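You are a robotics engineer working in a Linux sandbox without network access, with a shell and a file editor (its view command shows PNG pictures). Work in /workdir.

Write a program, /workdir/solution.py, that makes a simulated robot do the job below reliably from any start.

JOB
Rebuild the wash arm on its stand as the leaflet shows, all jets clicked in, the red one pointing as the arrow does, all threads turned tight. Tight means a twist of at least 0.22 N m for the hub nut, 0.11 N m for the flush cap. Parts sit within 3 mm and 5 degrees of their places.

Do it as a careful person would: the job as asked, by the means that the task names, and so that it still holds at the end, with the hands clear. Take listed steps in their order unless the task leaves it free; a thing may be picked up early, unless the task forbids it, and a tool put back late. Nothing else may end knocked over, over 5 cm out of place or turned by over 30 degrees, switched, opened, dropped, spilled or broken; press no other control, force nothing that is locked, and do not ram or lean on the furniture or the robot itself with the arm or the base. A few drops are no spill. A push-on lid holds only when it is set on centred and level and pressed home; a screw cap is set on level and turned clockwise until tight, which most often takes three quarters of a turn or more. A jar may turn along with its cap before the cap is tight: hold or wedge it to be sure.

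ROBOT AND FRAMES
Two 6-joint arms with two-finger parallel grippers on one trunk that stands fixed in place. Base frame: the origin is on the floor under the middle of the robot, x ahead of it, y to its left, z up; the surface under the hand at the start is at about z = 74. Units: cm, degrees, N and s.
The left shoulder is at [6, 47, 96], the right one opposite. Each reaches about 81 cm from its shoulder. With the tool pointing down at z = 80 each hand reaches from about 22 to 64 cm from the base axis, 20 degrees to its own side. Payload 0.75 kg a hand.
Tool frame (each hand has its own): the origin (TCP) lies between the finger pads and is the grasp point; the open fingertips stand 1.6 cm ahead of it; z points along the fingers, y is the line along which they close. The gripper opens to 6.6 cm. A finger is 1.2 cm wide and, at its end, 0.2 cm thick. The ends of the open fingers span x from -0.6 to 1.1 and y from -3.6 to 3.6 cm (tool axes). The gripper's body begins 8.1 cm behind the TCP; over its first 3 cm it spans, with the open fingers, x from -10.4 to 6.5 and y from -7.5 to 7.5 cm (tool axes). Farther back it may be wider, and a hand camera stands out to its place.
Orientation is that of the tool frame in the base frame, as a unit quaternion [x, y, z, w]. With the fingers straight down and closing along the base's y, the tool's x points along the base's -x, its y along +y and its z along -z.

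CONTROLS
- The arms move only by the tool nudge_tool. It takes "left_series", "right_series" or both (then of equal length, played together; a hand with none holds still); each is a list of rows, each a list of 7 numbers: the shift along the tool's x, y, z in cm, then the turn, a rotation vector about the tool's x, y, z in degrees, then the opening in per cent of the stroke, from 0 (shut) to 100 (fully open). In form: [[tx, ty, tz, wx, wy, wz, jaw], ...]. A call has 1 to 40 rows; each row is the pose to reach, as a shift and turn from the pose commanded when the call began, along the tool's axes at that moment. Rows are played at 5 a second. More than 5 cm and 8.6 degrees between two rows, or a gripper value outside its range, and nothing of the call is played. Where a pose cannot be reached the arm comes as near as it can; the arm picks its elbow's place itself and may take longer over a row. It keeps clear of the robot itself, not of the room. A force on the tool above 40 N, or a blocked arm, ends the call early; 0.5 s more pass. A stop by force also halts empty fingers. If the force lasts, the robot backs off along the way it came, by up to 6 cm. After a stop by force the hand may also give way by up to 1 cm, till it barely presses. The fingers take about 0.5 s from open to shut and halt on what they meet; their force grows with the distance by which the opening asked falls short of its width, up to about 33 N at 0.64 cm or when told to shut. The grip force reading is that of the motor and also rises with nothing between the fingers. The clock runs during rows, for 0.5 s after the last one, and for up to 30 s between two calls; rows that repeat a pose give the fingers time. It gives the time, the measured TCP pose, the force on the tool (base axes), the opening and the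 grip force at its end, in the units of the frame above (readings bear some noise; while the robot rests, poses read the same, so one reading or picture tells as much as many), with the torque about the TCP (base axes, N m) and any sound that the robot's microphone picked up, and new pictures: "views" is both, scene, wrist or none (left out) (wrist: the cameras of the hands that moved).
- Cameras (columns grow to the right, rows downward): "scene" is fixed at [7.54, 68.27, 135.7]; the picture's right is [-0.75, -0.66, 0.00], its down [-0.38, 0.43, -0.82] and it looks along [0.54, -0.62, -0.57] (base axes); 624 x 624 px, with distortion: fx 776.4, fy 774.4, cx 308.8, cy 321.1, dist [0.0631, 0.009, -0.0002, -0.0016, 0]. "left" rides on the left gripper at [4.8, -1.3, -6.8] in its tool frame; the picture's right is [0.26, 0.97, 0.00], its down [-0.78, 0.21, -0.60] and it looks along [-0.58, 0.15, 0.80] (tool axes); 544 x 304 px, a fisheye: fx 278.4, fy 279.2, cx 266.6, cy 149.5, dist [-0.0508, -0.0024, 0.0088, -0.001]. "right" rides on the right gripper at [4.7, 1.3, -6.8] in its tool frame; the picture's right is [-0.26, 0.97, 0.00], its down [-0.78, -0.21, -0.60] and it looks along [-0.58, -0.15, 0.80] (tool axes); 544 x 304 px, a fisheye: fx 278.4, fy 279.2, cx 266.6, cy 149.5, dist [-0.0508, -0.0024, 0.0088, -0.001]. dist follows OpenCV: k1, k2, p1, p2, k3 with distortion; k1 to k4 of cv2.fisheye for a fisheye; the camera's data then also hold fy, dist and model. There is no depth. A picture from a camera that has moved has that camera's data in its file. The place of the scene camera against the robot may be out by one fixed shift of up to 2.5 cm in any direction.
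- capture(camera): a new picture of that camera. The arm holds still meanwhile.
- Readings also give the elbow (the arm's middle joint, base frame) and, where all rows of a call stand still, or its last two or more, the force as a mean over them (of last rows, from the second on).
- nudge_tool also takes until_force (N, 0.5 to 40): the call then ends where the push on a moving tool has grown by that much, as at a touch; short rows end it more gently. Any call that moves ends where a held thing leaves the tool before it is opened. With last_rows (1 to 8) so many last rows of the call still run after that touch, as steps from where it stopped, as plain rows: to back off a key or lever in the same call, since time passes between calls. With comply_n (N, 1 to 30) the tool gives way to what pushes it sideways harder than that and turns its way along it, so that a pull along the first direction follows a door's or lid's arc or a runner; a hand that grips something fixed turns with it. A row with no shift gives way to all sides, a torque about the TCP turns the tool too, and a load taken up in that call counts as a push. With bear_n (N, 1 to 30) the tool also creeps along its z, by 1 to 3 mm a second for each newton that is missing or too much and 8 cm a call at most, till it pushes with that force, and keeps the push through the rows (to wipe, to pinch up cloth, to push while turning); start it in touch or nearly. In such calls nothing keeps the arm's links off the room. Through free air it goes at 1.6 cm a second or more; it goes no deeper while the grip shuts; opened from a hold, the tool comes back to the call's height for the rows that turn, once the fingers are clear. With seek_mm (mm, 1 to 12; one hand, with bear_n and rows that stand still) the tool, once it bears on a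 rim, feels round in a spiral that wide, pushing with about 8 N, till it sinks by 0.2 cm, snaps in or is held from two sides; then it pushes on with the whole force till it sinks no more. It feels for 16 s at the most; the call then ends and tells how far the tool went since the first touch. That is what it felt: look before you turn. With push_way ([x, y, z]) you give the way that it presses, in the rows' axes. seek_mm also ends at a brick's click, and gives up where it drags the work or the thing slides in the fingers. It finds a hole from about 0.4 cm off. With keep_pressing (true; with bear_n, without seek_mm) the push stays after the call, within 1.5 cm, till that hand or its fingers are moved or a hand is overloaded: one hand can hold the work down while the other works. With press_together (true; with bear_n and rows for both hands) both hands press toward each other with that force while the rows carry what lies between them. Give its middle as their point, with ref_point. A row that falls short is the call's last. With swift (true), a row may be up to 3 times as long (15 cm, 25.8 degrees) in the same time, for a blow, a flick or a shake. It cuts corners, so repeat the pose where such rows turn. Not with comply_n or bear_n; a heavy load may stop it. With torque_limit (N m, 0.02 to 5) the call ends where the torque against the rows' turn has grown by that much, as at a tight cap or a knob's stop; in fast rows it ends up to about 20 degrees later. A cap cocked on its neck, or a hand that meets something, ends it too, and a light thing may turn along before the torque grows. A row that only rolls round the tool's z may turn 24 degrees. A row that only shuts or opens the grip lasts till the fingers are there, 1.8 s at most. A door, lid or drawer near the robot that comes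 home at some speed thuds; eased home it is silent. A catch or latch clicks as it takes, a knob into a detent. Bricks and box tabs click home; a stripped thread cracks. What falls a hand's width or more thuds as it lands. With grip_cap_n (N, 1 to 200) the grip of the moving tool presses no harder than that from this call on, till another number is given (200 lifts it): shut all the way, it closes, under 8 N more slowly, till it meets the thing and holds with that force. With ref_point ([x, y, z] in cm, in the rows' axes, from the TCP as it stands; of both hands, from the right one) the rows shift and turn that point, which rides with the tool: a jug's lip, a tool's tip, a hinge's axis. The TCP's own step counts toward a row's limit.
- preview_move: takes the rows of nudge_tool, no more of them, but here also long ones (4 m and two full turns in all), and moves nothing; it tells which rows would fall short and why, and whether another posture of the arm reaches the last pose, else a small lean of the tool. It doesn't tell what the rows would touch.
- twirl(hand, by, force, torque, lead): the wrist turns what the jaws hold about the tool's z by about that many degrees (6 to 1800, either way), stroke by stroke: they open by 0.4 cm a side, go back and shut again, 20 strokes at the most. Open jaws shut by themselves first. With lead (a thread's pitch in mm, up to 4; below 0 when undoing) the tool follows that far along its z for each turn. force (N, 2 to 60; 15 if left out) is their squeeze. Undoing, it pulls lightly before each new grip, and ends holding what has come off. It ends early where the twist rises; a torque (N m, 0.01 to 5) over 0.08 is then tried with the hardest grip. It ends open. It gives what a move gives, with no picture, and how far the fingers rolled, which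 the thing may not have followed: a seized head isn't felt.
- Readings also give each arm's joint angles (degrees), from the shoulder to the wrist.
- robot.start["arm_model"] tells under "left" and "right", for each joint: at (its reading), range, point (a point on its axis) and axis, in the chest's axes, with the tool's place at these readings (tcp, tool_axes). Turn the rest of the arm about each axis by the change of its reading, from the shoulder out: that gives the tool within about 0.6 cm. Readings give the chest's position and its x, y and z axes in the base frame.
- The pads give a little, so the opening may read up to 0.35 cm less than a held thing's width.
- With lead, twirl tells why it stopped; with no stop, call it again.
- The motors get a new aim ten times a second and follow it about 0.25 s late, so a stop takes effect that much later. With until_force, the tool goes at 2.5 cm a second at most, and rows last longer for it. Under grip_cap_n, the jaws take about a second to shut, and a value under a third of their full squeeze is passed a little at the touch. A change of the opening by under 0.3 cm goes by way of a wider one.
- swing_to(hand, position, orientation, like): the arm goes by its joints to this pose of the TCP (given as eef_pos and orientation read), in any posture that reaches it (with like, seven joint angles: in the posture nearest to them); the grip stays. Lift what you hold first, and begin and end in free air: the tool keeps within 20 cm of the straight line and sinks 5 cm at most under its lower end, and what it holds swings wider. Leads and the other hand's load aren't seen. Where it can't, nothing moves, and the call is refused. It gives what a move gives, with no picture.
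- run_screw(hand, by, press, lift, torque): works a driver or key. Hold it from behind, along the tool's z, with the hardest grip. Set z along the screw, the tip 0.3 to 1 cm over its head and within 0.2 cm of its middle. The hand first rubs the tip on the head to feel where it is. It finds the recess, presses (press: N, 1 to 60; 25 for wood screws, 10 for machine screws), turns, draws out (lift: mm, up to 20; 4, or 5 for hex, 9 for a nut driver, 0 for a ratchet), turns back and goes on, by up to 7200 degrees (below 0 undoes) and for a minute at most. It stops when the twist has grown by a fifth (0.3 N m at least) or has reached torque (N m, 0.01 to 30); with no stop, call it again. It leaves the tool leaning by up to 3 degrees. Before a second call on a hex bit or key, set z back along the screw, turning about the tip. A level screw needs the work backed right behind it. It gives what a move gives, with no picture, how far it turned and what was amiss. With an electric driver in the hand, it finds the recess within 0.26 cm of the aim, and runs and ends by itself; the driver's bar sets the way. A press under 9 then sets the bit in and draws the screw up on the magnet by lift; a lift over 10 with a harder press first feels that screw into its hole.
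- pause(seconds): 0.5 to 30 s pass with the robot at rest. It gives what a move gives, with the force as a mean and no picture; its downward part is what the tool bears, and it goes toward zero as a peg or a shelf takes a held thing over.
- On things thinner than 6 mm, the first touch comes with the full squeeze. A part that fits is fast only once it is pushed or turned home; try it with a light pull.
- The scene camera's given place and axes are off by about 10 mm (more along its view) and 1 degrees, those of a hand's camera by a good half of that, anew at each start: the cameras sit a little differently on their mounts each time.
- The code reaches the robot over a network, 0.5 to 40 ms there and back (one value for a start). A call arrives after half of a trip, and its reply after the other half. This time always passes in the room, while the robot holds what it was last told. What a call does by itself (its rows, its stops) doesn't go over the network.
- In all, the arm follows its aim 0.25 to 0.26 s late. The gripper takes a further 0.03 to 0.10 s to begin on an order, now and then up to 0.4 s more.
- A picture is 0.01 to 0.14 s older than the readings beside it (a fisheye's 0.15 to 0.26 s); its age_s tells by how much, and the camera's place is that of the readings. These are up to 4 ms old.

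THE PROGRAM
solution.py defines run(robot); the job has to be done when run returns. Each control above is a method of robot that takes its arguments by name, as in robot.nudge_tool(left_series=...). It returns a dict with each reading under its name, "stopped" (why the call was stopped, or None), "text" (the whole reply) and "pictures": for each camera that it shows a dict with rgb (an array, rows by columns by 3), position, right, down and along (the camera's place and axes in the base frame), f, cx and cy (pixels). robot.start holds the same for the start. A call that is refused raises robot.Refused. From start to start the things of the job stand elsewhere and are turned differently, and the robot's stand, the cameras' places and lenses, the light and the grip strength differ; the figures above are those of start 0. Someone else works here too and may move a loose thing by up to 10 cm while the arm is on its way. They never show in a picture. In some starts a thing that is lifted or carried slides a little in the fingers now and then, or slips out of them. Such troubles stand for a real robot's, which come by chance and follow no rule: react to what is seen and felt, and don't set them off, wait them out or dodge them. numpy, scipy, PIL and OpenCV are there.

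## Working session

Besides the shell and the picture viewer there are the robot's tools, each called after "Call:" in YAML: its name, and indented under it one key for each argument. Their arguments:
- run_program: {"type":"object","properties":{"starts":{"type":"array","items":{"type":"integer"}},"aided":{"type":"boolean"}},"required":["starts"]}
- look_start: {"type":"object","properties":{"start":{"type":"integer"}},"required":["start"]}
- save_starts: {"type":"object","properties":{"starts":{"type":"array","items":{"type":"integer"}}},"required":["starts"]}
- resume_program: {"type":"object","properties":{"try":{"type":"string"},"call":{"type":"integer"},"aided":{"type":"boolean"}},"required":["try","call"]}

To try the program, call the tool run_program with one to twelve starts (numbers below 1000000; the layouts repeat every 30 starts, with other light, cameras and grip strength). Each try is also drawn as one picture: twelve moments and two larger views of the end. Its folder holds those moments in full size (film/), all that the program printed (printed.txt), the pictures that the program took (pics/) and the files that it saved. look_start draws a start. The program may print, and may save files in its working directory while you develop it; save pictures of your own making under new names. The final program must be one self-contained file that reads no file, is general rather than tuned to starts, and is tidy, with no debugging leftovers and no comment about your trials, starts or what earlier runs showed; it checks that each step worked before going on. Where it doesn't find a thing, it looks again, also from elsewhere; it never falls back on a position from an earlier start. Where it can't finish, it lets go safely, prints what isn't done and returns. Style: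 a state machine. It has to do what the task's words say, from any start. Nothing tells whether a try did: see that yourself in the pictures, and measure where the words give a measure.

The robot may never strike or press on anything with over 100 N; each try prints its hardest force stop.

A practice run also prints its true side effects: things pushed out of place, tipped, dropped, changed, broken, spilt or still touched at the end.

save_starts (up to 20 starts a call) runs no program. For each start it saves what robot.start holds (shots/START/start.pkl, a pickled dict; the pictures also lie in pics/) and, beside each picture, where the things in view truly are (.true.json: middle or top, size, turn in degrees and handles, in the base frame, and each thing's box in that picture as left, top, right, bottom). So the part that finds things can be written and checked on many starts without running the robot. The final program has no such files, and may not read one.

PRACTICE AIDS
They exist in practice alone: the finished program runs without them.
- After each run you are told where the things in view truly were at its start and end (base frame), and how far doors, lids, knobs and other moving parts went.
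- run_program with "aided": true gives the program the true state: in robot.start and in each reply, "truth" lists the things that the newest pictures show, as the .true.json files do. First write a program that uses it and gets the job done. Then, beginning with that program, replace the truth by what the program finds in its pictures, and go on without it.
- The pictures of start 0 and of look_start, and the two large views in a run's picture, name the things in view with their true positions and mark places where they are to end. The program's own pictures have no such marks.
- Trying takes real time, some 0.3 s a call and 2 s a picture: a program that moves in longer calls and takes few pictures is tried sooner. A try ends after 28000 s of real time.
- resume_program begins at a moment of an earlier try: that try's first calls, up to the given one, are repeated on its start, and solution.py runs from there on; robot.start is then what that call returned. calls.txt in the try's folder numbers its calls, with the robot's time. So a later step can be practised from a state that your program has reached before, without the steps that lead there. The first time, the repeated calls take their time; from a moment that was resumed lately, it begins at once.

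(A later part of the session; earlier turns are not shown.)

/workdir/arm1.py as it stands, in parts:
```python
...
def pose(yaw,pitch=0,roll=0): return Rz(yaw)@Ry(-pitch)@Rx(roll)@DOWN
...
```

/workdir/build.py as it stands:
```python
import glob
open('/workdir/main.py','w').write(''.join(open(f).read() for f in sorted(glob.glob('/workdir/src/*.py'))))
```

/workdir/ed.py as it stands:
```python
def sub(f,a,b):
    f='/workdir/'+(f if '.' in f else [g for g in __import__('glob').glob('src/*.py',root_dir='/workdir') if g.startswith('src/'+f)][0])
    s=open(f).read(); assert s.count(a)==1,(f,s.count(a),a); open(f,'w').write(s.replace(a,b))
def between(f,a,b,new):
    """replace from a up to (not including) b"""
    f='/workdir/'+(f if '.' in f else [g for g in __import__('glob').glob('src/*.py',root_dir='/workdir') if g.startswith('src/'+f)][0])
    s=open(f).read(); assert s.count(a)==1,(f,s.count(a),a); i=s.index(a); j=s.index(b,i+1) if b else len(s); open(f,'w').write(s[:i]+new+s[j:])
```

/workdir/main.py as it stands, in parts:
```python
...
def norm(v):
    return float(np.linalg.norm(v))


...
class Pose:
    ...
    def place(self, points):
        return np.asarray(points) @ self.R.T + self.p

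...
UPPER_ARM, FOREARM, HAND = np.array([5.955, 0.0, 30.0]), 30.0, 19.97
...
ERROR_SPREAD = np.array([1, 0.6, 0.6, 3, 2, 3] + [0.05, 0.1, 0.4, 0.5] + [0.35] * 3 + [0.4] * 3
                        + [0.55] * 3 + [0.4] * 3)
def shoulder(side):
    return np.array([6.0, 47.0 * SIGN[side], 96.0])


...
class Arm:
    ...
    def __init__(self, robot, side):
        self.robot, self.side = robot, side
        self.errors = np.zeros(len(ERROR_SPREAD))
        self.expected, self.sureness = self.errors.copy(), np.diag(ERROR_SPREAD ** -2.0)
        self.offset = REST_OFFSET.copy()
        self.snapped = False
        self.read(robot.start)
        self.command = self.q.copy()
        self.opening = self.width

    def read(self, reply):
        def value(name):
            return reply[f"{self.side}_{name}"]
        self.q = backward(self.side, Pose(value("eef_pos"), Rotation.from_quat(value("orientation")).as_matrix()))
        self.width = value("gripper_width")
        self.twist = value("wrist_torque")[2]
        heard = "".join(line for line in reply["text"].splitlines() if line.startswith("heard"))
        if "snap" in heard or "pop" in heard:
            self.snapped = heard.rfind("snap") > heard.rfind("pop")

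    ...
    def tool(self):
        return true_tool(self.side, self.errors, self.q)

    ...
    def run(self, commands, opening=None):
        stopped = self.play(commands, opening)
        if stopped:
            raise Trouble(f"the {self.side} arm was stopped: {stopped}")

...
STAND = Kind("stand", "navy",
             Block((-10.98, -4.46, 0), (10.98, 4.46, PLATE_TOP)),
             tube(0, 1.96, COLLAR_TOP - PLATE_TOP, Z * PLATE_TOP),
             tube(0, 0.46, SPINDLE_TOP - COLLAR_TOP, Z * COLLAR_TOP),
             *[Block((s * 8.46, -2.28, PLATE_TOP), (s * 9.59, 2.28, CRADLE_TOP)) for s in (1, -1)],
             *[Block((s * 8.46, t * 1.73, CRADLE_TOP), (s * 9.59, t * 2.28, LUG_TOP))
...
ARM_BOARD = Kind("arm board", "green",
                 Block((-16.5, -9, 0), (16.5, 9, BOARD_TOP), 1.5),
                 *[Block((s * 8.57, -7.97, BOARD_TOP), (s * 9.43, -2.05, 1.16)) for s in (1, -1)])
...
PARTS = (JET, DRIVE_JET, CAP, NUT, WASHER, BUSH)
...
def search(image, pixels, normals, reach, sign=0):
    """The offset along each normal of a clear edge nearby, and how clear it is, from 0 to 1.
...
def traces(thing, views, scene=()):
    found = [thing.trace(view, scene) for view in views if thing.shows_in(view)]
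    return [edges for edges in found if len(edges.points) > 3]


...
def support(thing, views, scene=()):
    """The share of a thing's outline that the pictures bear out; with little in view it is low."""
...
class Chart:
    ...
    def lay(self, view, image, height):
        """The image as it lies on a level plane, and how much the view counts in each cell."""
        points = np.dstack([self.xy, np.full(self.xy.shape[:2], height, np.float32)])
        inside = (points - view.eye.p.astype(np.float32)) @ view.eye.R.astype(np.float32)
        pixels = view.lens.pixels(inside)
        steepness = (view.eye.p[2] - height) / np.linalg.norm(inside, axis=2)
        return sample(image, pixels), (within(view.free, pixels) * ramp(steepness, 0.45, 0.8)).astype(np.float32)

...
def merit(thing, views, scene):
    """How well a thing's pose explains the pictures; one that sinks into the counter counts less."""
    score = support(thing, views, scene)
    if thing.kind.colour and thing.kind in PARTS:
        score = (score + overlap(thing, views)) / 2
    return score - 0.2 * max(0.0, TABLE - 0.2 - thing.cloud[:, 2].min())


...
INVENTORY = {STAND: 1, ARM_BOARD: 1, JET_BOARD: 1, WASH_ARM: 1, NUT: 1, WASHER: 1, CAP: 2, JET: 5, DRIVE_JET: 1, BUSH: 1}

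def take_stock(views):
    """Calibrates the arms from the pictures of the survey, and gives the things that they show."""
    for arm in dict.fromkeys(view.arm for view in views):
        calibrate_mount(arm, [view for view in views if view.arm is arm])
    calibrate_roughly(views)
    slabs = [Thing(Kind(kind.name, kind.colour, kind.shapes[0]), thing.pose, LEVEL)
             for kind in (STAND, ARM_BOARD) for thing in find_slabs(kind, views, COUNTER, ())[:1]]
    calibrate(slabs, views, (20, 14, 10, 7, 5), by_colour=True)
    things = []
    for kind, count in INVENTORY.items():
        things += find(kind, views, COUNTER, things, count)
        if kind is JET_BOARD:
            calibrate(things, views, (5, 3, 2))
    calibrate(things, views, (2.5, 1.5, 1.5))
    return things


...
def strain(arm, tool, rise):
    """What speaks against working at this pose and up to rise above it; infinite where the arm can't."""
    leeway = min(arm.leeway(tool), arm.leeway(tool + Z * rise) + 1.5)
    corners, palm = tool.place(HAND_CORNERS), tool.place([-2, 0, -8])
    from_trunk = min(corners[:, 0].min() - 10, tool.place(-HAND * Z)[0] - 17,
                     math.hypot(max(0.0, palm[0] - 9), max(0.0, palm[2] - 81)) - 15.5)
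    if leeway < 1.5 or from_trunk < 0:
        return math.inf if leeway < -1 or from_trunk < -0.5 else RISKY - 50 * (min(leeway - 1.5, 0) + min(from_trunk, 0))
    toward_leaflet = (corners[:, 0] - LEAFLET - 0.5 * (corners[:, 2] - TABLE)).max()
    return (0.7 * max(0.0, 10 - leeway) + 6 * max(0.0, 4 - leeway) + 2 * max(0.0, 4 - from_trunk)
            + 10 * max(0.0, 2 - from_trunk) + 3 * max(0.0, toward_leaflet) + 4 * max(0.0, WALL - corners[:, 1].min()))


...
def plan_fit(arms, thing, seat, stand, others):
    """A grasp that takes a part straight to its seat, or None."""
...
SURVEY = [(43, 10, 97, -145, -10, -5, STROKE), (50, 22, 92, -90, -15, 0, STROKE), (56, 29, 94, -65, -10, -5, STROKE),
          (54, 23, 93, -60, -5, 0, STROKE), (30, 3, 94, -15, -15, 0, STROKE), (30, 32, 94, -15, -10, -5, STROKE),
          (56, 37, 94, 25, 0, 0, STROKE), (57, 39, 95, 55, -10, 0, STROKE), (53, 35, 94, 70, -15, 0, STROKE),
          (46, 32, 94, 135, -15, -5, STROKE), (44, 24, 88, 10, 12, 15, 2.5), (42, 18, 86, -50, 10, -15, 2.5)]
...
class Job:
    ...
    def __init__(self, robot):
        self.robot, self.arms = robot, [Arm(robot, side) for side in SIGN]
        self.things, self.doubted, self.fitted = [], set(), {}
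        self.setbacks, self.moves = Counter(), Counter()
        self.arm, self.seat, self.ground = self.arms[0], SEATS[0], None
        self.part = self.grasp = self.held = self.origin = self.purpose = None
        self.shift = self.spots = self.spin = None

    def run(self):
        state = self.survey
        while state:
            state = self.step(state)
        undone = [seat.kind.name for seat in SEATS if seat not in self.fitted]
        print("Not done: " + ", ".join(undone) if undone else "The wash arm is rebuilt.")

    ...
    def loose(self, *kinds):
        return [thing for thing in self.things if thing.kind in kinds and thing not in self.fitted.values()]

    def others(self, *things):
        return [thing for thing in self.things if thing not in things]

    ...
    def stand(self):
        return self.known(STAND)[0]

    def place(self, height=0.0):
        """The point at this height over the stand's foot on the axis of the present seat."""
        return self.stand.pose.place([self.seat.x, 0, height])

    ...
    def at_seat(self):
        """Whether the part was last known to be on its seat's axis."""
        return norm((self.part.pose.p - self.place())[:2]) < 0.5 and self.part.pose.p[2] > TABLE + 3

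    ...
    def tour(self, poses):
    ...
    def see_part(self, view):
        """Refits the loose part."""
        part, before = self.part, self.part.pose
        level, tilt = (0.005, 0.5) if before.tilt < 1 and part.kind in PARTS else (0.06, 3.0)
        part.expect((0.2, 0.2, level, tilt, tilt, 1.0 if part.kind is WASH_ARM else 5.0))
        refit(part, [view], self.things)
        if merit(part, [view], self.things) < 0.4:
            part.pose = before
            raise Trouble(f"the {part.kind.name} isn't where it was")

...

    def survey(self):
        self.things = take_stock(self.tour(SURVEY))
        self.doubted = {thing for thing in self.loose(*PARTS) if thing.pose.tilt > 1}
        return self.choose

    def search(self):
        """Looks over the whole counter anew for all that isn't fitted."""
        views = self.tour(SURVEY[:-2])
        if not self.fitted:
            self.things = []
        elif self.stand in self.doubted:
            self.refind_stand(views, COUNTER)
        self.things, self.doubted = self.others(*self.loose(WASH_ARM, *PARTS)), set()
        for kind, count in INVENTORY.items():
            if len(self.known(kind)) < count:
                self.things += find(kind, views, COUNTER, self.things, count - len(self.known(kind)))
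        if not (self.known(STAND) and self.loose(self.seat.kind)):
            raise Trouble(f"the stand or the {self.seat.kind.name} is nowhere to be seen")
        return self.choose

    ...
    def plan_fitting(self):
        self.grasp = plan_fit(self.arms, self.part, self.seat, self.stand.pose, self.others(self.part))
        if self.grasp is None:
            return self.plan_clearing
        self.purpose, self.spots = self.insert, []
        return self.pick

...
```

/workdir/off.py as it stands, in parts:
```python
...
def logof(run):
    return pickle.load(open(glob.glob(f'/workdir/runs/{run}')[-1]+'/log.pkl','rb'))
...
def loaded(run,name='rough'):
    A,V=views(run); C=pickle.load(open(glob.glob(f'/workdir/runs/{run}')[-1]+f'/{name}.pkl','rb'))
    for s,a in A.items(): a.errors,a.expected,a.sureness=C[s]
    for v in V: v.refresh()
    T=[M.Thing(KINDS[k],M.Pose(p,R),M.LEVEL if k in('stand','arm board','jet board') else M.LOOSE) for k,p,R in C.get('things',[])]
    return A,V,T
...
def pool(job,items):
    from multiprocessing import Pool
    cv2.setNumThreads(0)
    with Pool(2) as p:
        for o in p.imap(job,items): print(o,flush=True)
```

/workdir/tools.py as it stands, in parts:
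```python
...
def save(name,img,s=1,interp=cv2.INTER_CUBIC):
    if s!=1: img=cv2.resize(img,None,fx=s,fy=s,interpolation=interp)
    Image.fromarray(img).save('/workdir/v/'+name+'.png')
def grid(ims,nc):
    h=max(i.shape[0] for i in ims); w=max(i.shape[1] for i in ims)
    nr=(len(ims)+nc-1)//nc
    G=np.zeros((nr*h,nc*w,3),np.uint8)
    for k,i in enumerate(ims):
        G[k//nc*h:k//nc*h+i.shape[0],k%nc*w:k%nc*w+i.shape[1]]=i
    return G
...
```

```bash
cd /workdir && cat > e7.py <<'EOF'
from ed import *
sub('c','''        self.errors = np.zeros(len(ERROR_SPREAD))
        self.expected, self.sureness = self.errors.copy(), np.diag(ERROR_SPREAD ** -2.0)
        self.offset''','''        self.forget()
        self.offset''')
sub('c','''    def read(self, reply):''','''    def forget(self):
        """Drops the calibration."""
        self.errors = np.zeros(len(ERROR_SPREAD))
        self.expected, self.sureness = self.errors.copy(), np.diag(ERROR_SPREAD ** -2.0)

    def read(self, reply):''')
between('h','''    def survey(self):''','''    def search(self):''','''    def survey(self):
        """Calibrates the arms and finds the things; anew if something big was moved meanwhile."""
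        for arm in self.arms:
            arm.forget()
        views = self.tour(SURVEY)
        self.things, self.surveys = take_stock(views), self.surveys + 1
        self.doubted = {thing for thing in self.loose(*PARTS) if thing.pose.tilt > 1}
        sound = (len(self.things) >= sum(INVENTORY.values()) - 2
                 and all(stood_still(thing, views, self.things) for thing in self.loose(STAND, ARM_BOARD)))
        return self.choose if sound or self.surveys > 2 else self.survey

''')
sub('h','self.setbacks, self.moves = Counter(), Counter()','self.setbacks, self.moves, self.surveys = Counter(), Counter(), 0')
sub('f','''def take_stock(views):''','''def stood_still(thing, views, scene):
    """Whether each picture that should show much of a thing does show it."""
    return all(support(thing, [edges.view], scene) > 0.18 for edges in traces(thing, views, scene) if edges.weights.sum() > 60)


def take_stock(views):''')
sub('h','if merit(part, [view], self.things) < 0.4:','if merit(part, [view], self.things) < (0.4 if part.kind.colour else 0.3):')
sub('g','''    toward_leaflet = (''','''    stretch = norm(tool.place(-HAND * Z) + Z * rise - shoulder(arm.side))
    toward_leaflet = (''')
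sub('g','''            + 10 * max(0.0, 2 - from_trunk) + 3''','''            + 10 * max(0.0, 2 - from_trunk) + 8 * max(0.0, stretch - 58.8)
            + 3''')
sub('h','''        self.grasp = plan_fit(self.arms, self.part, self.seat, self.stand.pose, self.others(self.part))
        if self.grasp is None:
''','''        """Plans to take the part straight to its seat. After setbacks it is first moved, so as to be gripped otherwise."""
        self.grasp = plan_fit(self.arms, self.part, self.seat, self.stand.pose, self.others(self.part))
        stuck = self.setbacks[self.part] > 2 * (self.moves[self.part] + 1) and self.part.kind in PARTS and not self.at_seat()
        if self.grasp is None or stuck:
''')
EOF
python3 e7.py; python3 build.py; cat > t33.py <<'EOF'
import sys; from t31 import *
def job(run):
    A,V,T=loaded(run,'fine'); V=V[:24]
    return '%s %s'%(run[-3:],[round(min([M.support(t,[e.view],T) for e in M.traces(t,V,T) if e.weights.sum()>60]),2).item() for t in T[:2]])
pool(job,[r for r in RUNS if len(sys.argv)<2 or str(lay(r)) in sys.argv])
EOF
python3 t33.py | tr '\n' ' '; sed -n '432,450p;520,600p' runs/031_start97/out.txt | cut -c1-150
```

```text
t31 [0.54, 0.52] t37 [0.44, 0.24] t38 [0.56, 0.45] t39 [0.61, 0.46] t42 [0.48, 0.48] t43 [0.38, 0.46] t46 [0.28, 0.25] t47 [0.48, 0.47] t49 [0.46, 0.49] t52 [0.38, 0.32] t53 [0.52, 0.52] t58 [0.44, 0.29] 120 [0.57, 0.61] 122 [0.6, 0.63] 123 [0.56, 0.61] 124 [0.52, 0.59] 125 [0.59, 0.55] 126 [0.07, 0.15] 130 [0.6, 0.53] 131 [0.56, 0.53] 134 [0.53, 0.55] 135 [0.52, 0.58] 138 [0.54, 0.59] 140 [0.61, 0.47] 141 [0.65, 0.64] 144 [0.54, 0.56] 145 [0.55, 0.56] 146 [0.54, 0.56] 147 [0.54, 0.56] 149 [0.51, 0.51] 103 [0.57, 0.57] t97 [0.53, 0.51] t88 [0.42, 0.52]     grip 0.00 -> 1.47 [ 35.72 -34.39  75.52] 
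    #677 held 0.54 [1.56 0.05 2.25] d [0.1  0.05 0.03] [-1.1  1.3  1.3]
    #680 held 0.61 [1.59 0.07 2.2 ] d [ 0.03  0.02 -0.05] [-0.  -1.7 -0. ]
[680 t=1209.2] put_down spray jet 7.5 r 03:22:28
    #683 held 0.58 [1.62 0.08 2.17] d [ 0.03  0.01 -0.03] [-0.1  1.4  0.1]
    land n2 miss [-0.07  0.11  0.15]
    sink miss [ 0.09 -0.07 -0.16]
    grip 2.54 -> 2.54 [30.46 17.63 76.62] 
[689 t=1227.7] choose spray jet 7.5 r 03:23:07
[689 t=1227.7] plan_fitting spray jet 7.5 r 03:23:07
    plan left spray jet [31.   18.   75.37] tilt 0 lean 0 cost 0.0 open 3.2 q [-50.  28. 113.  -0.  40.  80.] insert  cpu 2.5
[689 t=1227.7] pick spray jet 7.5 r 03:23:10
    #693 part 0.02/0.01 d [0. 0. 0.] tilt 0.0
spray jet, pick: the spray jet isn't where it was
[693 t=1243.7] recover spray jet 7.5 l 03:23:29
    grip 4.29 -> 4.30 [30.69 17.66 83.23] 
[696 t=1247.9] choose spray jet 7.5 l 03:23:34
[696 t=1247.9] look_again spray jet 7.5 l 03:23:34
    inspect 2
    grip 0.00 -> 1.45 [ 64.7  -18.2   76.63] 
    #802 held 0.63 [ 0.97 -0.01  2.46] d [ 0.08 -0.01 -0.04] [0.4 0.7 0.1]
    #805 held 0.64 [ 0.97 -0.01  2.46] d [-0.  0. -0.] [-0.2 -0.2 -0.2]
[805 t=1417.2] put_down drive jet 10.5 r 03:28:09
    #808 held 0.63 [ 0.96 -0.01  2.47] d [-0.   -0.    0.01] [ 0.2 -0.2 -0.1]
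    land n2 miss [ 0.01 -0.01  0.05]
    sink miss [-0.04 -0.12 -0.17]
    grip 2.54 -> 2.56 [27.96 13.67 76.75] 
[814 t=1432.3] choose drive jet 10.5 r 03:28:21
[814 t=1432.3] plan_fitting drive jet 10.5 r 03:28:21
    plan left drive jet [28.   13.5  75.34] tilt 0 lean 0 cost 1.9 open 3.2 q [ -56.   30.  109.   -0.   42. -106.] insert  cpu 0.3
[814 t=1432.3] pick drive jet 10.5 r 03:28:21
    #818 part 0.71/0.77 d [0.22 0.28 0.  ] tilt 0.4
    land n2 miss [ 0.02  0.07 -0.13]
    #823 part 0.68/0.75 d [-0.02 -0.04 -0.  ] tilt 0.3
    sink miss [ 0.02 -0.13  0.04]
    grip 0.00 -> 1.46 [28.44 14.21 76.64] 
    #827 held 0.58 [0.42 0.   2.64] d [-0.1  0.   0. ] [-0.3 -1.4  0.1]
    #830 held 0.57 [0.41 0.   2.65] d [-0.01 -0.    0.01] [ 0.1 -0.4  0.2]
[830 t=1456.8] insert drive jet 10.5 l 03:28:38
    #833 held 0.43 [0.51 0.06 2.75] d [0.1  0.06 0.1 ] [ -1.7   6.6 -22. ]
    #833 stand 0.67 d [ 0.05  0.04 -0.04] z 73.96 dyaw 0.2 tilt 0.8
    land n4 miss [ 0.08 -0.18  0.17]
    #840 held 0.51 [0.57 0.03 2.72] d [ 0.06 -0.02 -0.03] [-0.3  1.9 -6.2]
    #840 stand 0.60 d [-0.06 -0.05  0.05] z 74.01 dyaw 0.0 tilt 0.3
    land n4 miss [0.07 0.   0.04]
    #846 held 0.54 [0.6  0.01 2.72] d [ 0.03 -0.02 -0.01] [ 0.2  1.  -0.9]
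    #846 stand 0.63 d [ 0.01 -0.02  0.01] z 74.02 dyaw 0.1 tilt 0.3
    land n1 miss [ 0.03 -0.01 -0.03]
    #849 held 0.55 [0.6  0.   2.71] d [ 0.01 -0.01 -0.01] [-0.1  0.3 -0.5]
    #849 stand 0.60 d [-0.02  0.01 -0.01] z 74.02 dyaw 0.0 tilt 0.3
    sink miss [-0.06  0.04 -0.46]
    land n4 miss [ 0.08 -0.06  0.16]
    #857 held 0.58 [0.6  0.   2.71] d [-0.   -0.    0.01] [ 0.  -0.2 -0.2]
    #857 stand 0.63 d [0.02 0.01 0.02] z 74.03 dyaw 0.0 tilt 0.1
    land n4 miss [ 0.12 -0.07 -0.1 ]
    #863 held 0.56 [ 0.6  -0.    2.71] d [-0.01 -0.01  0.  ] [ 0.4 -0.2  0.2]
    #863 stand 0.62 d [-0.01  0.01  0.  ] z 74.04 dyaw -0.1 tilt 0.2
    land n1 miss [0.01 0.02 0.07]
    #866 held 0.57 [0.6  0.   2.71] d [ 0.01  0.   -0.  ] [-0.2  0.3 -0.1]
    #866 stand 0.62 d [-0.   -0.01 -0.02] z 74.02 dyaw 0.0 tilt 0.2
    sink miss [ 0.03 -0.08  0.08]
[867 t=1509.4] click drive jet 10.5 l 03:29:27
    press 5 [36.56  7.38 81.96] False
    press 8 [36.56  7.4  81.93] False
    press 11 [36.52  7.43 81.92] False
    press 14 [36.49  7.44 81.9 ] False
    press 18 [36.5   7.43 81.86] False
drive jet, click: the drive jet doesn't click in
[872 t=1515.0] recover drive jet 10.5 l 03:29:35
[874 t=1519.0] put_down drive jet 10.5 l 03:29:38
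    #877 held 0.63 [ 0.57 -0.    2.68] d [-0.03 -0.01 -0.03] [-0.1 -0.9 -0.7]
    land n2 miss [ 0.06 -0.01 -0.07]
    sink miss [-0.05  0.03 -0.19]
    grip 2.54 -> 2.54 [30.92 16.24 76.74] 
[883 t=1533.3] choose drive jet 10.5 l 03:29:49
[883 t=1533.3] plan_fitting drive jet 10.5 l 03:29:49
    plan left drive jet [31.   16.5  75.34] tilt 0 lean 0 cost 1.9 open 3.2 q [-51.  29. 109.   0.  41.  39.] insert  cpu 0.4
[883 t=1533.3] pick drive jet 10.5 l 03:29:49
    #886 part 0.10/0.05 d [0. 0. 0.] tilt 0.0
drive jet, pick: the drive jet isn't where it was
[886 t=1538.0] recover drive jet 10.5 l 03:29:52
    grip 4.25 -> 4.25 [30.85 16.22 83.3 ] 
[889 t=1542.7] choose drive jet 10.5 l 03:29:55
[889 t=1542.7] look_again drive jet 10.5 l 03:29:55
    inspect 2
    stand [32.51 -2.34 78.54] tilt 0 yaw 68 0.63
    drive jet [29.58 14.67 74.66] tilt 90 yaw -46 0.84
[895 t=1552.0] choose drive jet 10.5 l 03:30:04
[895 t=1552.0] plan_fitting drive jet 10.5 l 03:30:04
[895 t=1552.0] plan_clearing drive jet 10.5 l 03:30:04
    plan left drive jet [29.58 14.67 74.66] tilt 90 lean -90 cost 7.8 open 3.2 q [-54.  31. 108.  -1.  42.  83.] put_down 3 cpu 11.6
[895 t=1552.0] pick drive jet 10.5 l 03:30:16
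    #898 part 0.67/0.76 d [ 0.01 -0.    0.  ] tilt 89.7
    land n3 miss [-0.04 -0.09 -0.02]
    #904 part 0.44/0.64 d [ 0.01  0.01 -0.06] tilt 89.7
    sink miss [-0.06 -0.05 -0.08]
    grip 0.00 -> 1.46 [29.54 14.58 75.94] 
    #908 held 0.39 [ 1.48 -0.03  1.28] d [ 0.03 -0.03 -0.07] [ 0.   3.8 -1.1]
    #911 held 0.43 [1.47 0.01 1.35] d [-0.01  0.04  0.07] [-0.2 -2.6  1.7]
[911 t=1585.7] put_down drive jet 10.5 l 03:31:02
```

```bash
cd /workdir && cat sh.py; python3 - <<'EOF'
import cv2,numpy as np,glob
from tools import *
I=[cv2.imread(glob.glob('runs/031_start97/dbg/%04d_held*'%n)[0])[...,::-1] for n in (827,830,833,840,866,877)]
save('a',grid([cv2.resize(i[150:450,420:720],(400,400)) for i in I],3))
from off import *
L=logof('031_start97')
for i in list(range(866,874))+list(range(880,884)):
    n,k,r=L[i]; print(i,n,r.get('left_eef_pos'),r.get('left_wrist_force'),r.get('left_gripper_width'),[l for l in r['text'].splitlines() if 'heard' in l])
EOF
```

```text
import sys,glob,cv2
from tools import grid,save
run=sys.argv[1]; d=glob.glob(f'runs/{run}')[-1]; ims=[]
for n in sys.argv[2:]:
    f=sorted(glob.glob(f'{d}/dbg/{int(n):04d}_*'))[-1]; im=cv2.imread(f)[...,::-1].copy()
    if len(sys.argv)>4: im=im[40:560,200:900].copy()
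    cv2.putText(im,n,(5,25),0,.8,(255,255,0),2); ims.append(im)
save('a',grid(ims,2 if len(ims)>2 else 1))
866 capture None None None []
867 nudge_tool [36.38, 7.0, 82.72] [-1.6, 2.8, 4.3] 1.45 []
868 nudge_tool [36.36, 7.07, 82.52] [0.8, -2.4, 7.8] 1.45 []
869 nudge_tool [36.35, 7.1, 82.47] [3.0, -4.7, 10.7] 1.45 []
870 nudge_tool [36.3, 7.14, 82.44] [-1.4, -1.5, 14.8] 1.45 []
871 nudge_tool [36.25, 7.17, 82.4] [-2.7, 0.5, 16.5] 1.45 []
872 nudge_tool [36.24, 7.17, 82.34] [3.5, -6.6, 19.3] 1.44 []
873 nudge_tool [36.24, 7.1, 82.53] [-2.2, 1.4, -2.1] 1.44 []
880 nudge_tool [31.17, 15.77, 77.34] [0.6, 0.3, 7.0] 1.44 []
881 nudge_tool [31.09, 15.73, 77.4] [2.0, -1.9, -3.0] 1.44 []
882 nudge_tool [31.12, 15.72, 77.41] [2.7, -3.4, -3.6] 2.54 []
883 nudge_tool [30.94, 15.61, 82.74] [-1.7, 1.2, -1.6] 2.54 []
```

View /workdir/v/a.png

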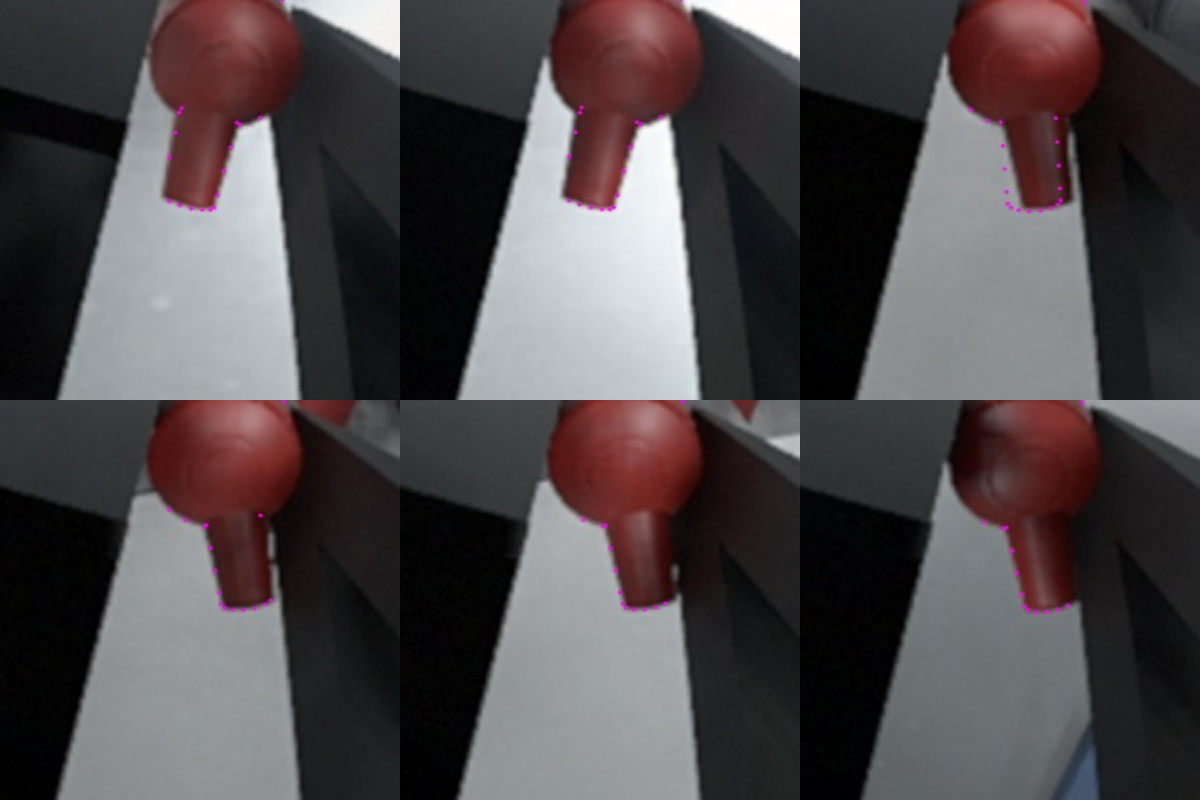

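```bash
cd /workdir && for r in 031_start97 031_start118; do awk '/held/{h=$0} /stand/{s=$0} /sink miss/{k=$0} /\] click/{print ""; print $4,$5,$6,$7; split(h,a," d "); print a[1], k; sub(/.* z /,"z ",s); printf "%s |",s} /press/{printf " %s:%s%s",$2,$(NF-1),substr($NF,1,1)} /heard/{printf " %s",$2}' runs/$r/out.txt | paste - - - | cut -c1-230; done
```

```text
	spray jet -10.5 r	    #505 held 0.58 [0.58 0.04 2.68]     sink miss [0.07 0.06 0.03]
z 74.00 dyaw 0.2 tilt 0.6 | snap 5:81.99]T 4:81.98]T	spray jet -7.5 r	    #543 held 0.61 [0.56 0.07 2.33]     sink miss [ 0.1  -0.01 -0.03]
z 74.07 dyaw -0.6 tilt 0.2 | snap 5:81.68]T 4:81.68]T	spray jet -4.5 r	    #573 held 0.48 [ 0.68 -0.02  2.62]     sink miss [ 0.03 -0.01  0.03]
z 73.98 dyaw -0.2 tilt 0.1 | 5:81.73]F 8:81.63]F snap 11:81.58]T 4:81.58]T	spray jet 4.5 r	    #621 held 0.52 [ 0.17 -0.01  2.63]     sink miss [ 0.07 -0.    0.02]
z 73.98 dyaw -0.0 tilt 0.2 | 5:]F snap 8:81.77]T 4:81.76]T	spray jet 7.5 l	    #781 held 0.52 [ 0.5  -0.01  2.71]     sink miss [0.06 0.01 0.07]
z 73.98 dyaw 0.0 tilt 0.2 | snap 5:81.93]T 4:81.93]T	drive jet 10.5 l	    #866 held 0.57 [0.6  0.   2.71]     sink miss [ 0.03 -0.08  0.08]
z 74.02 dyaw 0.0 tilt 0.2 | 5:81.96]F 8:81.93]F 11:81.92]F 14:]F 18:81.86]F	drive jet 10.5 l	    #974 held 0.52 [ 0.46 -0.01  2.75]     sink miss [0.03 0.03 0.01]
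z 73.95 dyaw -0.1 tilt 0.4 | snap 5:81.93]T 4:81.92]T		
	spray jet -10.5 r	    #681 held 0.40 [0.54 0.02 2.88]     sink miss [ 0.04 -0.14 -0.07]
z 74.01 dyaw 0.1 tilt 0.2 | 5:82.14]F snap 8:82.03]T 4:82.04]T pop	spray jet -7.5 r	    #716 held 0.49 [ 0.55 -0.    2.63]     sink miss [-0.09 -0.01 -0.07]
z 74.01 dyaw 0.1 tilt 0.7 | snap 5:]T 4:81.78]T pop	spray jet -4.5 r	    #765 held 0.40 [0.44 0.05 2.79]     sink miss [ 0.05  0.02 -0.03]
z 74.05 dyaw 0.4 tilt 0.9 | snap 5:82.03]T 4:81.99]T pop	spray jet 4.5 r	    #802 held 0.34 [0.46 0.02 2.79]     sink miss [-0.04  0.09 -0.01]
z 74.04 dyaw -0.0 tilt 0.3 | snap 5:81.99]T 4:81.97]T	spray jet 7.5 r	    #875 held 0.41 [0.48 0.02 2.68]     sink miss [-0.03 -0.15 -0.08]
z 73.99 dyaw 0.1 tilt 0.1 | snap 5:81.92]T 4:]T	drive jet 10.5 r	    #1019 held 0.47 [0.56 0.   2.66]     sink miss [ 0.01 -0.01  0.11]
z 74.02 dyaw 0.0 tilt 0.6 | snap 5:81.92]T 4:81.91]T		
```

```bash
cd /workdir && python3 - <<'EOF'
import cv2,numpy as np,glob
from tools import *
from off import *
L=logof('031_start97')
I=[L[n][2]['pictures']['left']['rgb'] for n in (830,849,866,877)]
save('a',grid([cv2.resize(i[0:200,190:390],(500,500),interpolation=cv2.INTER_CUBIC) for i in I],2))
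EOF
```

```text
(no output)
```

View /workdir/v/a.png

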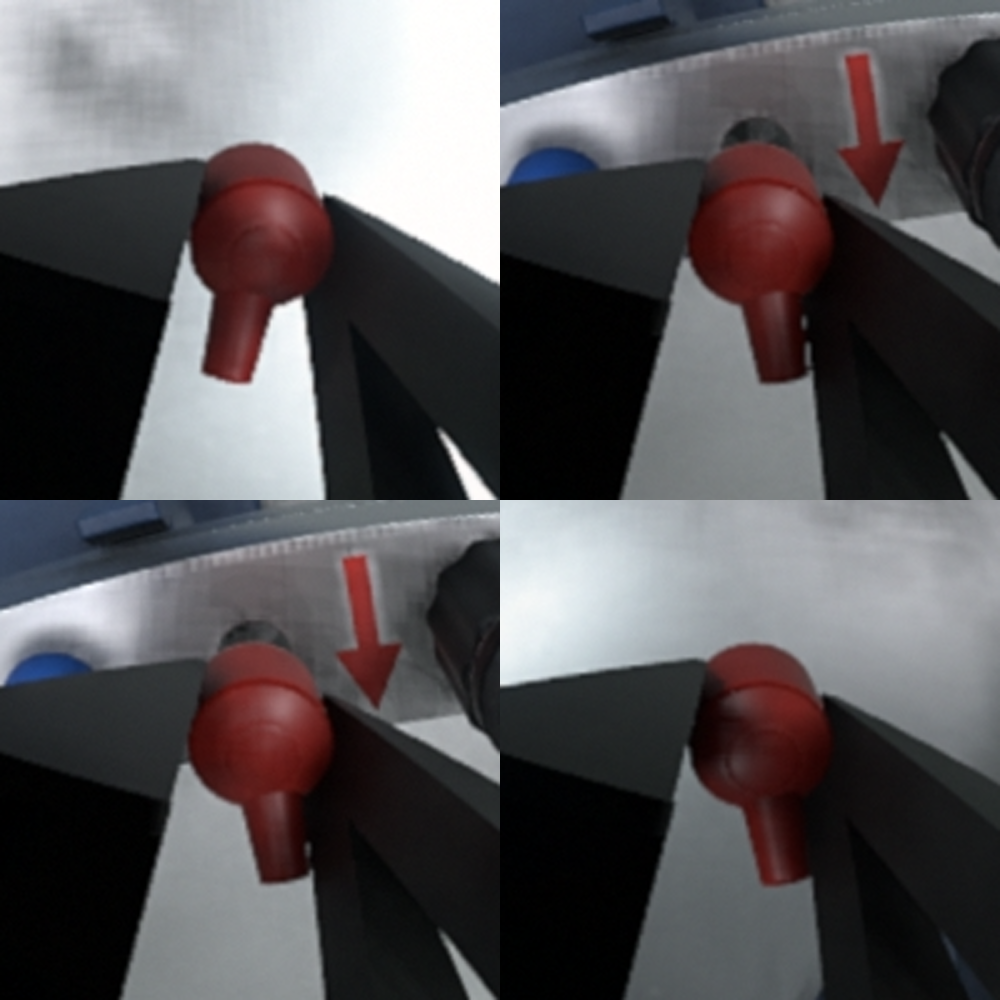

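```bash
cd /workdir && sed -n '386,399p;417,428p' runs/031_start118/out.txt | cut -c1-150; python3 - <<'EOF'
from off import *
L=logof('031_start118')
for i in list(range(682,690))+list(range(717,724)):
    n,k,r=L[i]; print(i,n,r.get('right_eef_pos'),r.get('right_wrist_force'),r.get('right_gripper_width'),[l for l in r['text'].splitlines() if 'heard' in l])
EOF
sed -n '440,470p' runs/031_start97/out.txt | cut -c1-150
```

```text
    sink miss [ 0.04 -0.14 -0.07]
[682 t=1217.8] click spray jet -10.5 r 03:22:10
    press 5 [ 40.12 -10.3   82.14] False
     heard: snap
    press 8 [ 40.21 -10.27  82.03] True
    press 4 [ 40.22 -10.28  82.04] True
    grip 2.34 -> 2.33 [ 40.14 -10.38  81.55] snap
[686 t=1222.5] check spray jet -10.5 r 03:22:19
     heard: pop
    #689 stand 0.58 d [-0.03  0.04  0.07] z 74.07 dyaw -0.1 tilt 0.1
    #689 on seat spray jet -10.5 0.58 [ 0.02  0.02 -0.03] tilt 1.5 yaw 0.0
[689 t=1225.8] choose spray jet -10.5 r 03:22:25
[689 t=1225.8] plan_fitting spray jet -7.5 r 03:22:25
    plan right spray jet [ 46.1  -42.21  75.36] tilt 0 lean 0 cost 0.6 open 3.2 q [  7.  30. 108.   0.  42. -85.] insert  cpu 2.5
    sink miss [-0.09 -0.01 -0.07]
[717 t=1267.5] click spray jet -7.5 r 03:23:44
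     heard: snap
    press 5 [38.33 -7.22 81.8 ] True
    press 4 [38.35 -7.22 81.78] True
    grip 2.34 -> 2.38 [38.17 -7.46 81.55] snap
[720 t=1271.0] check spray jet -7.5 r 03:23:57
     heard: pop
    #723 stand 0.65 d [-0.   -0.04  0.05] z 74.06 dyaw 0.0 tilt 0.3
    #723 on seat spray jet -7.5 0.64 [-0.06  0.03 -0.01] tilt 0.2 yaw 0.0
[723 t=1274.2] choose spray jet -7.5 r 03:24:06
[723 t=1274.2] plan_fitting spray jet -4.5 r 03:24:06
682 nudge_tool [40.05, -9.34, 82.82] [0.0, 0.6, 4.4] 1.42 []
683 nudge_tool [40.05, -9.33, 82.53] [4.2, 4.9, 5.8] 1.42 []
684 nudge_tool [40.14, -9.3, 82.42] [4.0, 3.9, 10.8] 1.42 ['heard: snap']
685 nudge_tool [40.15, -9.31, 82.43] [-4.4, -4.5, 8.3] 1.42 []
686 nudge_tool [40.07, -9.41, 81.93] [5.7, 8.2, 7.8] 2.33 []
687 nudge_tool [40.15, -9.37, 86.7] [-0.8, -1.7, -2.7] 2.33 ['heard: pop']
688 pause [40.16, -9.36, 86.72] [-1.0, -2.1, -1.6] 2.33 []
689 capture None None None []
717 nudge_tool [38.32, -6.16, 82.71] [1.9, 1.7, 4.1] 1.45 []
718 nudge_tool [38.31, -6.23, 82.33] [6.6, 7.5, 3.8] 1.45 ['heard: snap']
719 nudge_tool [38.32, -6.22, 82.31] [4.0, 5.5, 6.9] 1.45 []
720 nudge_tool [38.14, -6.46, 82.06] [-0.9, -2.1, 5.8] 2.38 []
721 nudge_tool [38.01, -6.5, 86.92] [6.3, 7.6, 0.0] 2.31 ['heard: pop']
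722 pause [38.01, -6.51, 86.92] [8.2, 9.6, -0.3] 2.31 []
723 capture None None None []
[689 t=1227.7] choose spray jet 7.5 r 03:23:07
[689 t=1227.7] plan_fitting spray jet 7.5 r 03:23:07
    plan left spray jet [31.   18.   75.37] tilt 0 lean 0 cost 0.0 open 3.2 q [-50.  28. 113.  -0.  40.  80.] insert  cpu 2.5
[689 t=1227.7] pick spray jet 7.5 r 03:23:10
    #693 part 0.02/0.01 d [0. 0. 0.] tilt 0.0
spray jet, pick: the spray jet isn't where it was
[693 t=1243.7] recover spray jet 7.5 l 03:23:29
    grip 4.29 -> 4.30 [30.69 17.66 83.23] 
[696 t=1247.9] choose spray jet 7.5 l 03:23:34
[696 t=1247.9] look_again spray jet 7.5 l 03:23:34
    inspect 2
    inspect 3
    stand [32.58 -2.26 78.56] tilt 0 yaw 68 0.63
    spray jet [34.   27.8  74.63] tilt 91 yaw -10 0.72
[711 t=1275.5] choose spray jet 7.5 l 03:24:19
[711 t=1275.5] look_again spray jet 7.5 l 03:24:19
    inspect 2
    stand [32.58 -2.26 78.56] tilt 0 yaw 68 0.63
    spray jet [34.02 27.78 74.61] tilt 90 yaw -9 0.72
[717 t=1289.4] choose spray jet 7.5 l 03:24:38
[717 t=1289.4] plan_fitting spray jet 7.5 l 03:24:38
[717 t=1289.4] plan_clearing spray jet 7.5 l 03:24:38
    plan left spray jet [34.02 27.78 74.61] tilt 90 lean -50 cost 19.5 open 3.2 q [-10.  31. 128. -65.  45. -34.] put_down 2 cpu 1.0
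[717 t=1289.4] pick spray jet 7.5 l 03:24:39
    #720 part 0.67/0.71 d [0.01 0.02 0.07] tilt 91.9
    land n2 miss [ 0.08  0.07 -0.  ]
    #725 part 0.68/0.71 d [0.05 0.03 0.1 ] tilt 90.7
    sink miss [-0.17 -0.03 -0.14]
    grip 0.00 -> 1.45 [34.48 29.01 75.6 ] 
    #729 held 0.56 [ 1.54 -0.01  2.24] d [ 0.04 -0.01 -0.02] [ 0.1  1.4 -0.2]
    #732 held 0.57 [ 1.55 -0.02  2.23] d [ 0.01 -0.01 -0.02] [ 0.1  0.  -0.1]
```

```bash
cd /workdir; grep -c "heard: pop" runs/*/out.txt | grep -v ":0"; grep -h "heard" runs/0*/out.txt | sort | uniq -c | sort -rn | head; for f in $(grep -l "heard: pop" runs/*/out.txt | grep -v 118); do echo $f; grep -B7 -A3 "heard: pop" $f | cut -c1-130 | head -40; done
```

```text
runs/015_start6/out.txt:1
runs/026_start61/out.txt:2
runs/026_start88/out.txt:2
runs/031_start118/out.txt:3
     29      heard: snap
      7      heard: pop
      3      heard: thud
      1 r push 3 at [38.48 -1.37 81.82] off [-0.03  0.69  0.81 -0.04 -0.07 -0.04] F [-3.4, -4.4, 0.9] [-0.1, 0.01, -0.01] w 1.47 23.8 592.0 ['heard: snap']
      1 r  at [38.51 -1.36 81.75] off [-0.01 -0.3   0.65  0.02 -0.7   0.14] F [-0.5, -1.7, -1.5] [0.29, -0.13, -0.06] w 1.48 23.6 602.7 ['heard: pop']
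runs/015_start6/out.txt
r  at [38.51 -1.36 81.75] off [-0.01 -0.3   0.65  0.02 -0.7   0.14] F [-0.5, -1.7, -1.5] [0.29, -0.13, -0.06] w 1.48 23.6 602.7 ['
r grip at [38.45 -1.33 81.77] off [-0.03 -0.26  0.62 -0.1  -0.71 -0.01] F [3.5, 5.5, -1.5] [-0.06, 0.02, 0.03] w 2.98 0.0 604.0 
r lower 2 [ 0.02 -0.02  0.04]
r grip cap at [ 59.45 -24.48  76.58] off [ 0.07  0.93  0.08 -0.02  0.09  0.21] F [1.3, -0.1, 5.6] [-0.02, 0.15, 0.0] w 2.47 24.3 6
runs/026_start61/out.txt
    sink miss [-0.17  0.11  0.01]
[606 t=1121.9] click spray jet -10.5 r 01:56:25
     heard: snap
    press 5 [43.2  -7.55 81.93] True
    press 4 [43.21 -7.53 81.91] True
    grip 2.34 -> 2.41 [43.12 -7.73 81.55] snap
[609 t=1125.4] check spray jet -10.5 r 01:56:30
     heard: pop
    #612 stand 0.68 d [0.04 0.01 0.02] z 74.13 dyaw 0.1 tilt 0.1
    #612 on seat spray jet -10.5 0.60 [ 0.02  0.   -0.11] tilt 0.3 yaw 0.0
[612 t=1128.8] choose spray jet -10.5 r 01:56:33
--
    sink miss [ 0.05  0.01 -0.03]
[728 t=1288.9] click spray jet -4.5 r 01:58:47
     heard: snap
    press 5 [38.47 -4.66 82.05] True
    press 4 [38.48 -4.65 82.04] True
    grip 2.34 -> 2.39 [38.32 -4.85 81.57] snap
[731 t=1292.4] check spray jet -4.5 r 01:58:51
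     heard: pop
    #734 stand 0.63 d [-0.26  0.16  0.03] z 74.00 dyaw -0.1 tilt 0.1
    #734 on seat spray jet -4.5 0.65 [-0.23  0.03  0.32] tilt 0.9 yaw 0.1
    inspect 2
runs/026_start88/out.txt
    sink miss [-0.14  0.07  0.  ]
[905 t=1442.5] click spray jet 4.5 r 02:03:18
     heard: snap
    press 5 [35.59 -5.11 82.06] True
    press 4 [35.59 -5.11 82.05] True
    grip 2.34 -> 2.36 [35.46 -5.33 81.6 ] snap
[908 t=1446.1] check spray jet 4.5 r 02:03:25
     heard: pop
    #911 stand 0.51 d [0.04 0.05 0.01] z 74.04 dyaw 0.2 tilt 0.1
    #911 on seat spray jet 4.5 0.67 [0.11 0.   0.21] tilt 1.3 yaw 0.0
[911 t=1449.2] choose spray jet 4.5 r 02:03:30
--
     heard: snap
    sink miss [ 0.18 -0.18 -0.13]
[985 t=1560.6] click spray jet 7.5 r 02:05:16
    press 5 [36.93 -8.49 82.01] True
    press 4 [36.93 -8.49 82.01] True
    grip 2.34 -> 2.37 [36.85 -8.63 81.56] snap
[988 t=1564.2] check spray jet 7.5 r 02:05:21
     heard: pop
    #991 stand 0.64 d [0.03 0.01 0.04] z 73.98 dyaw 0.0 tilt 0.5
    #991 on seat spray jet 7.5 0.66 [-0.09 -0.1   0.2 ] tilt 1.3 yaw 0.1
[991 t=1567.3] choose spray jet 7.5 r 02:05:25
```

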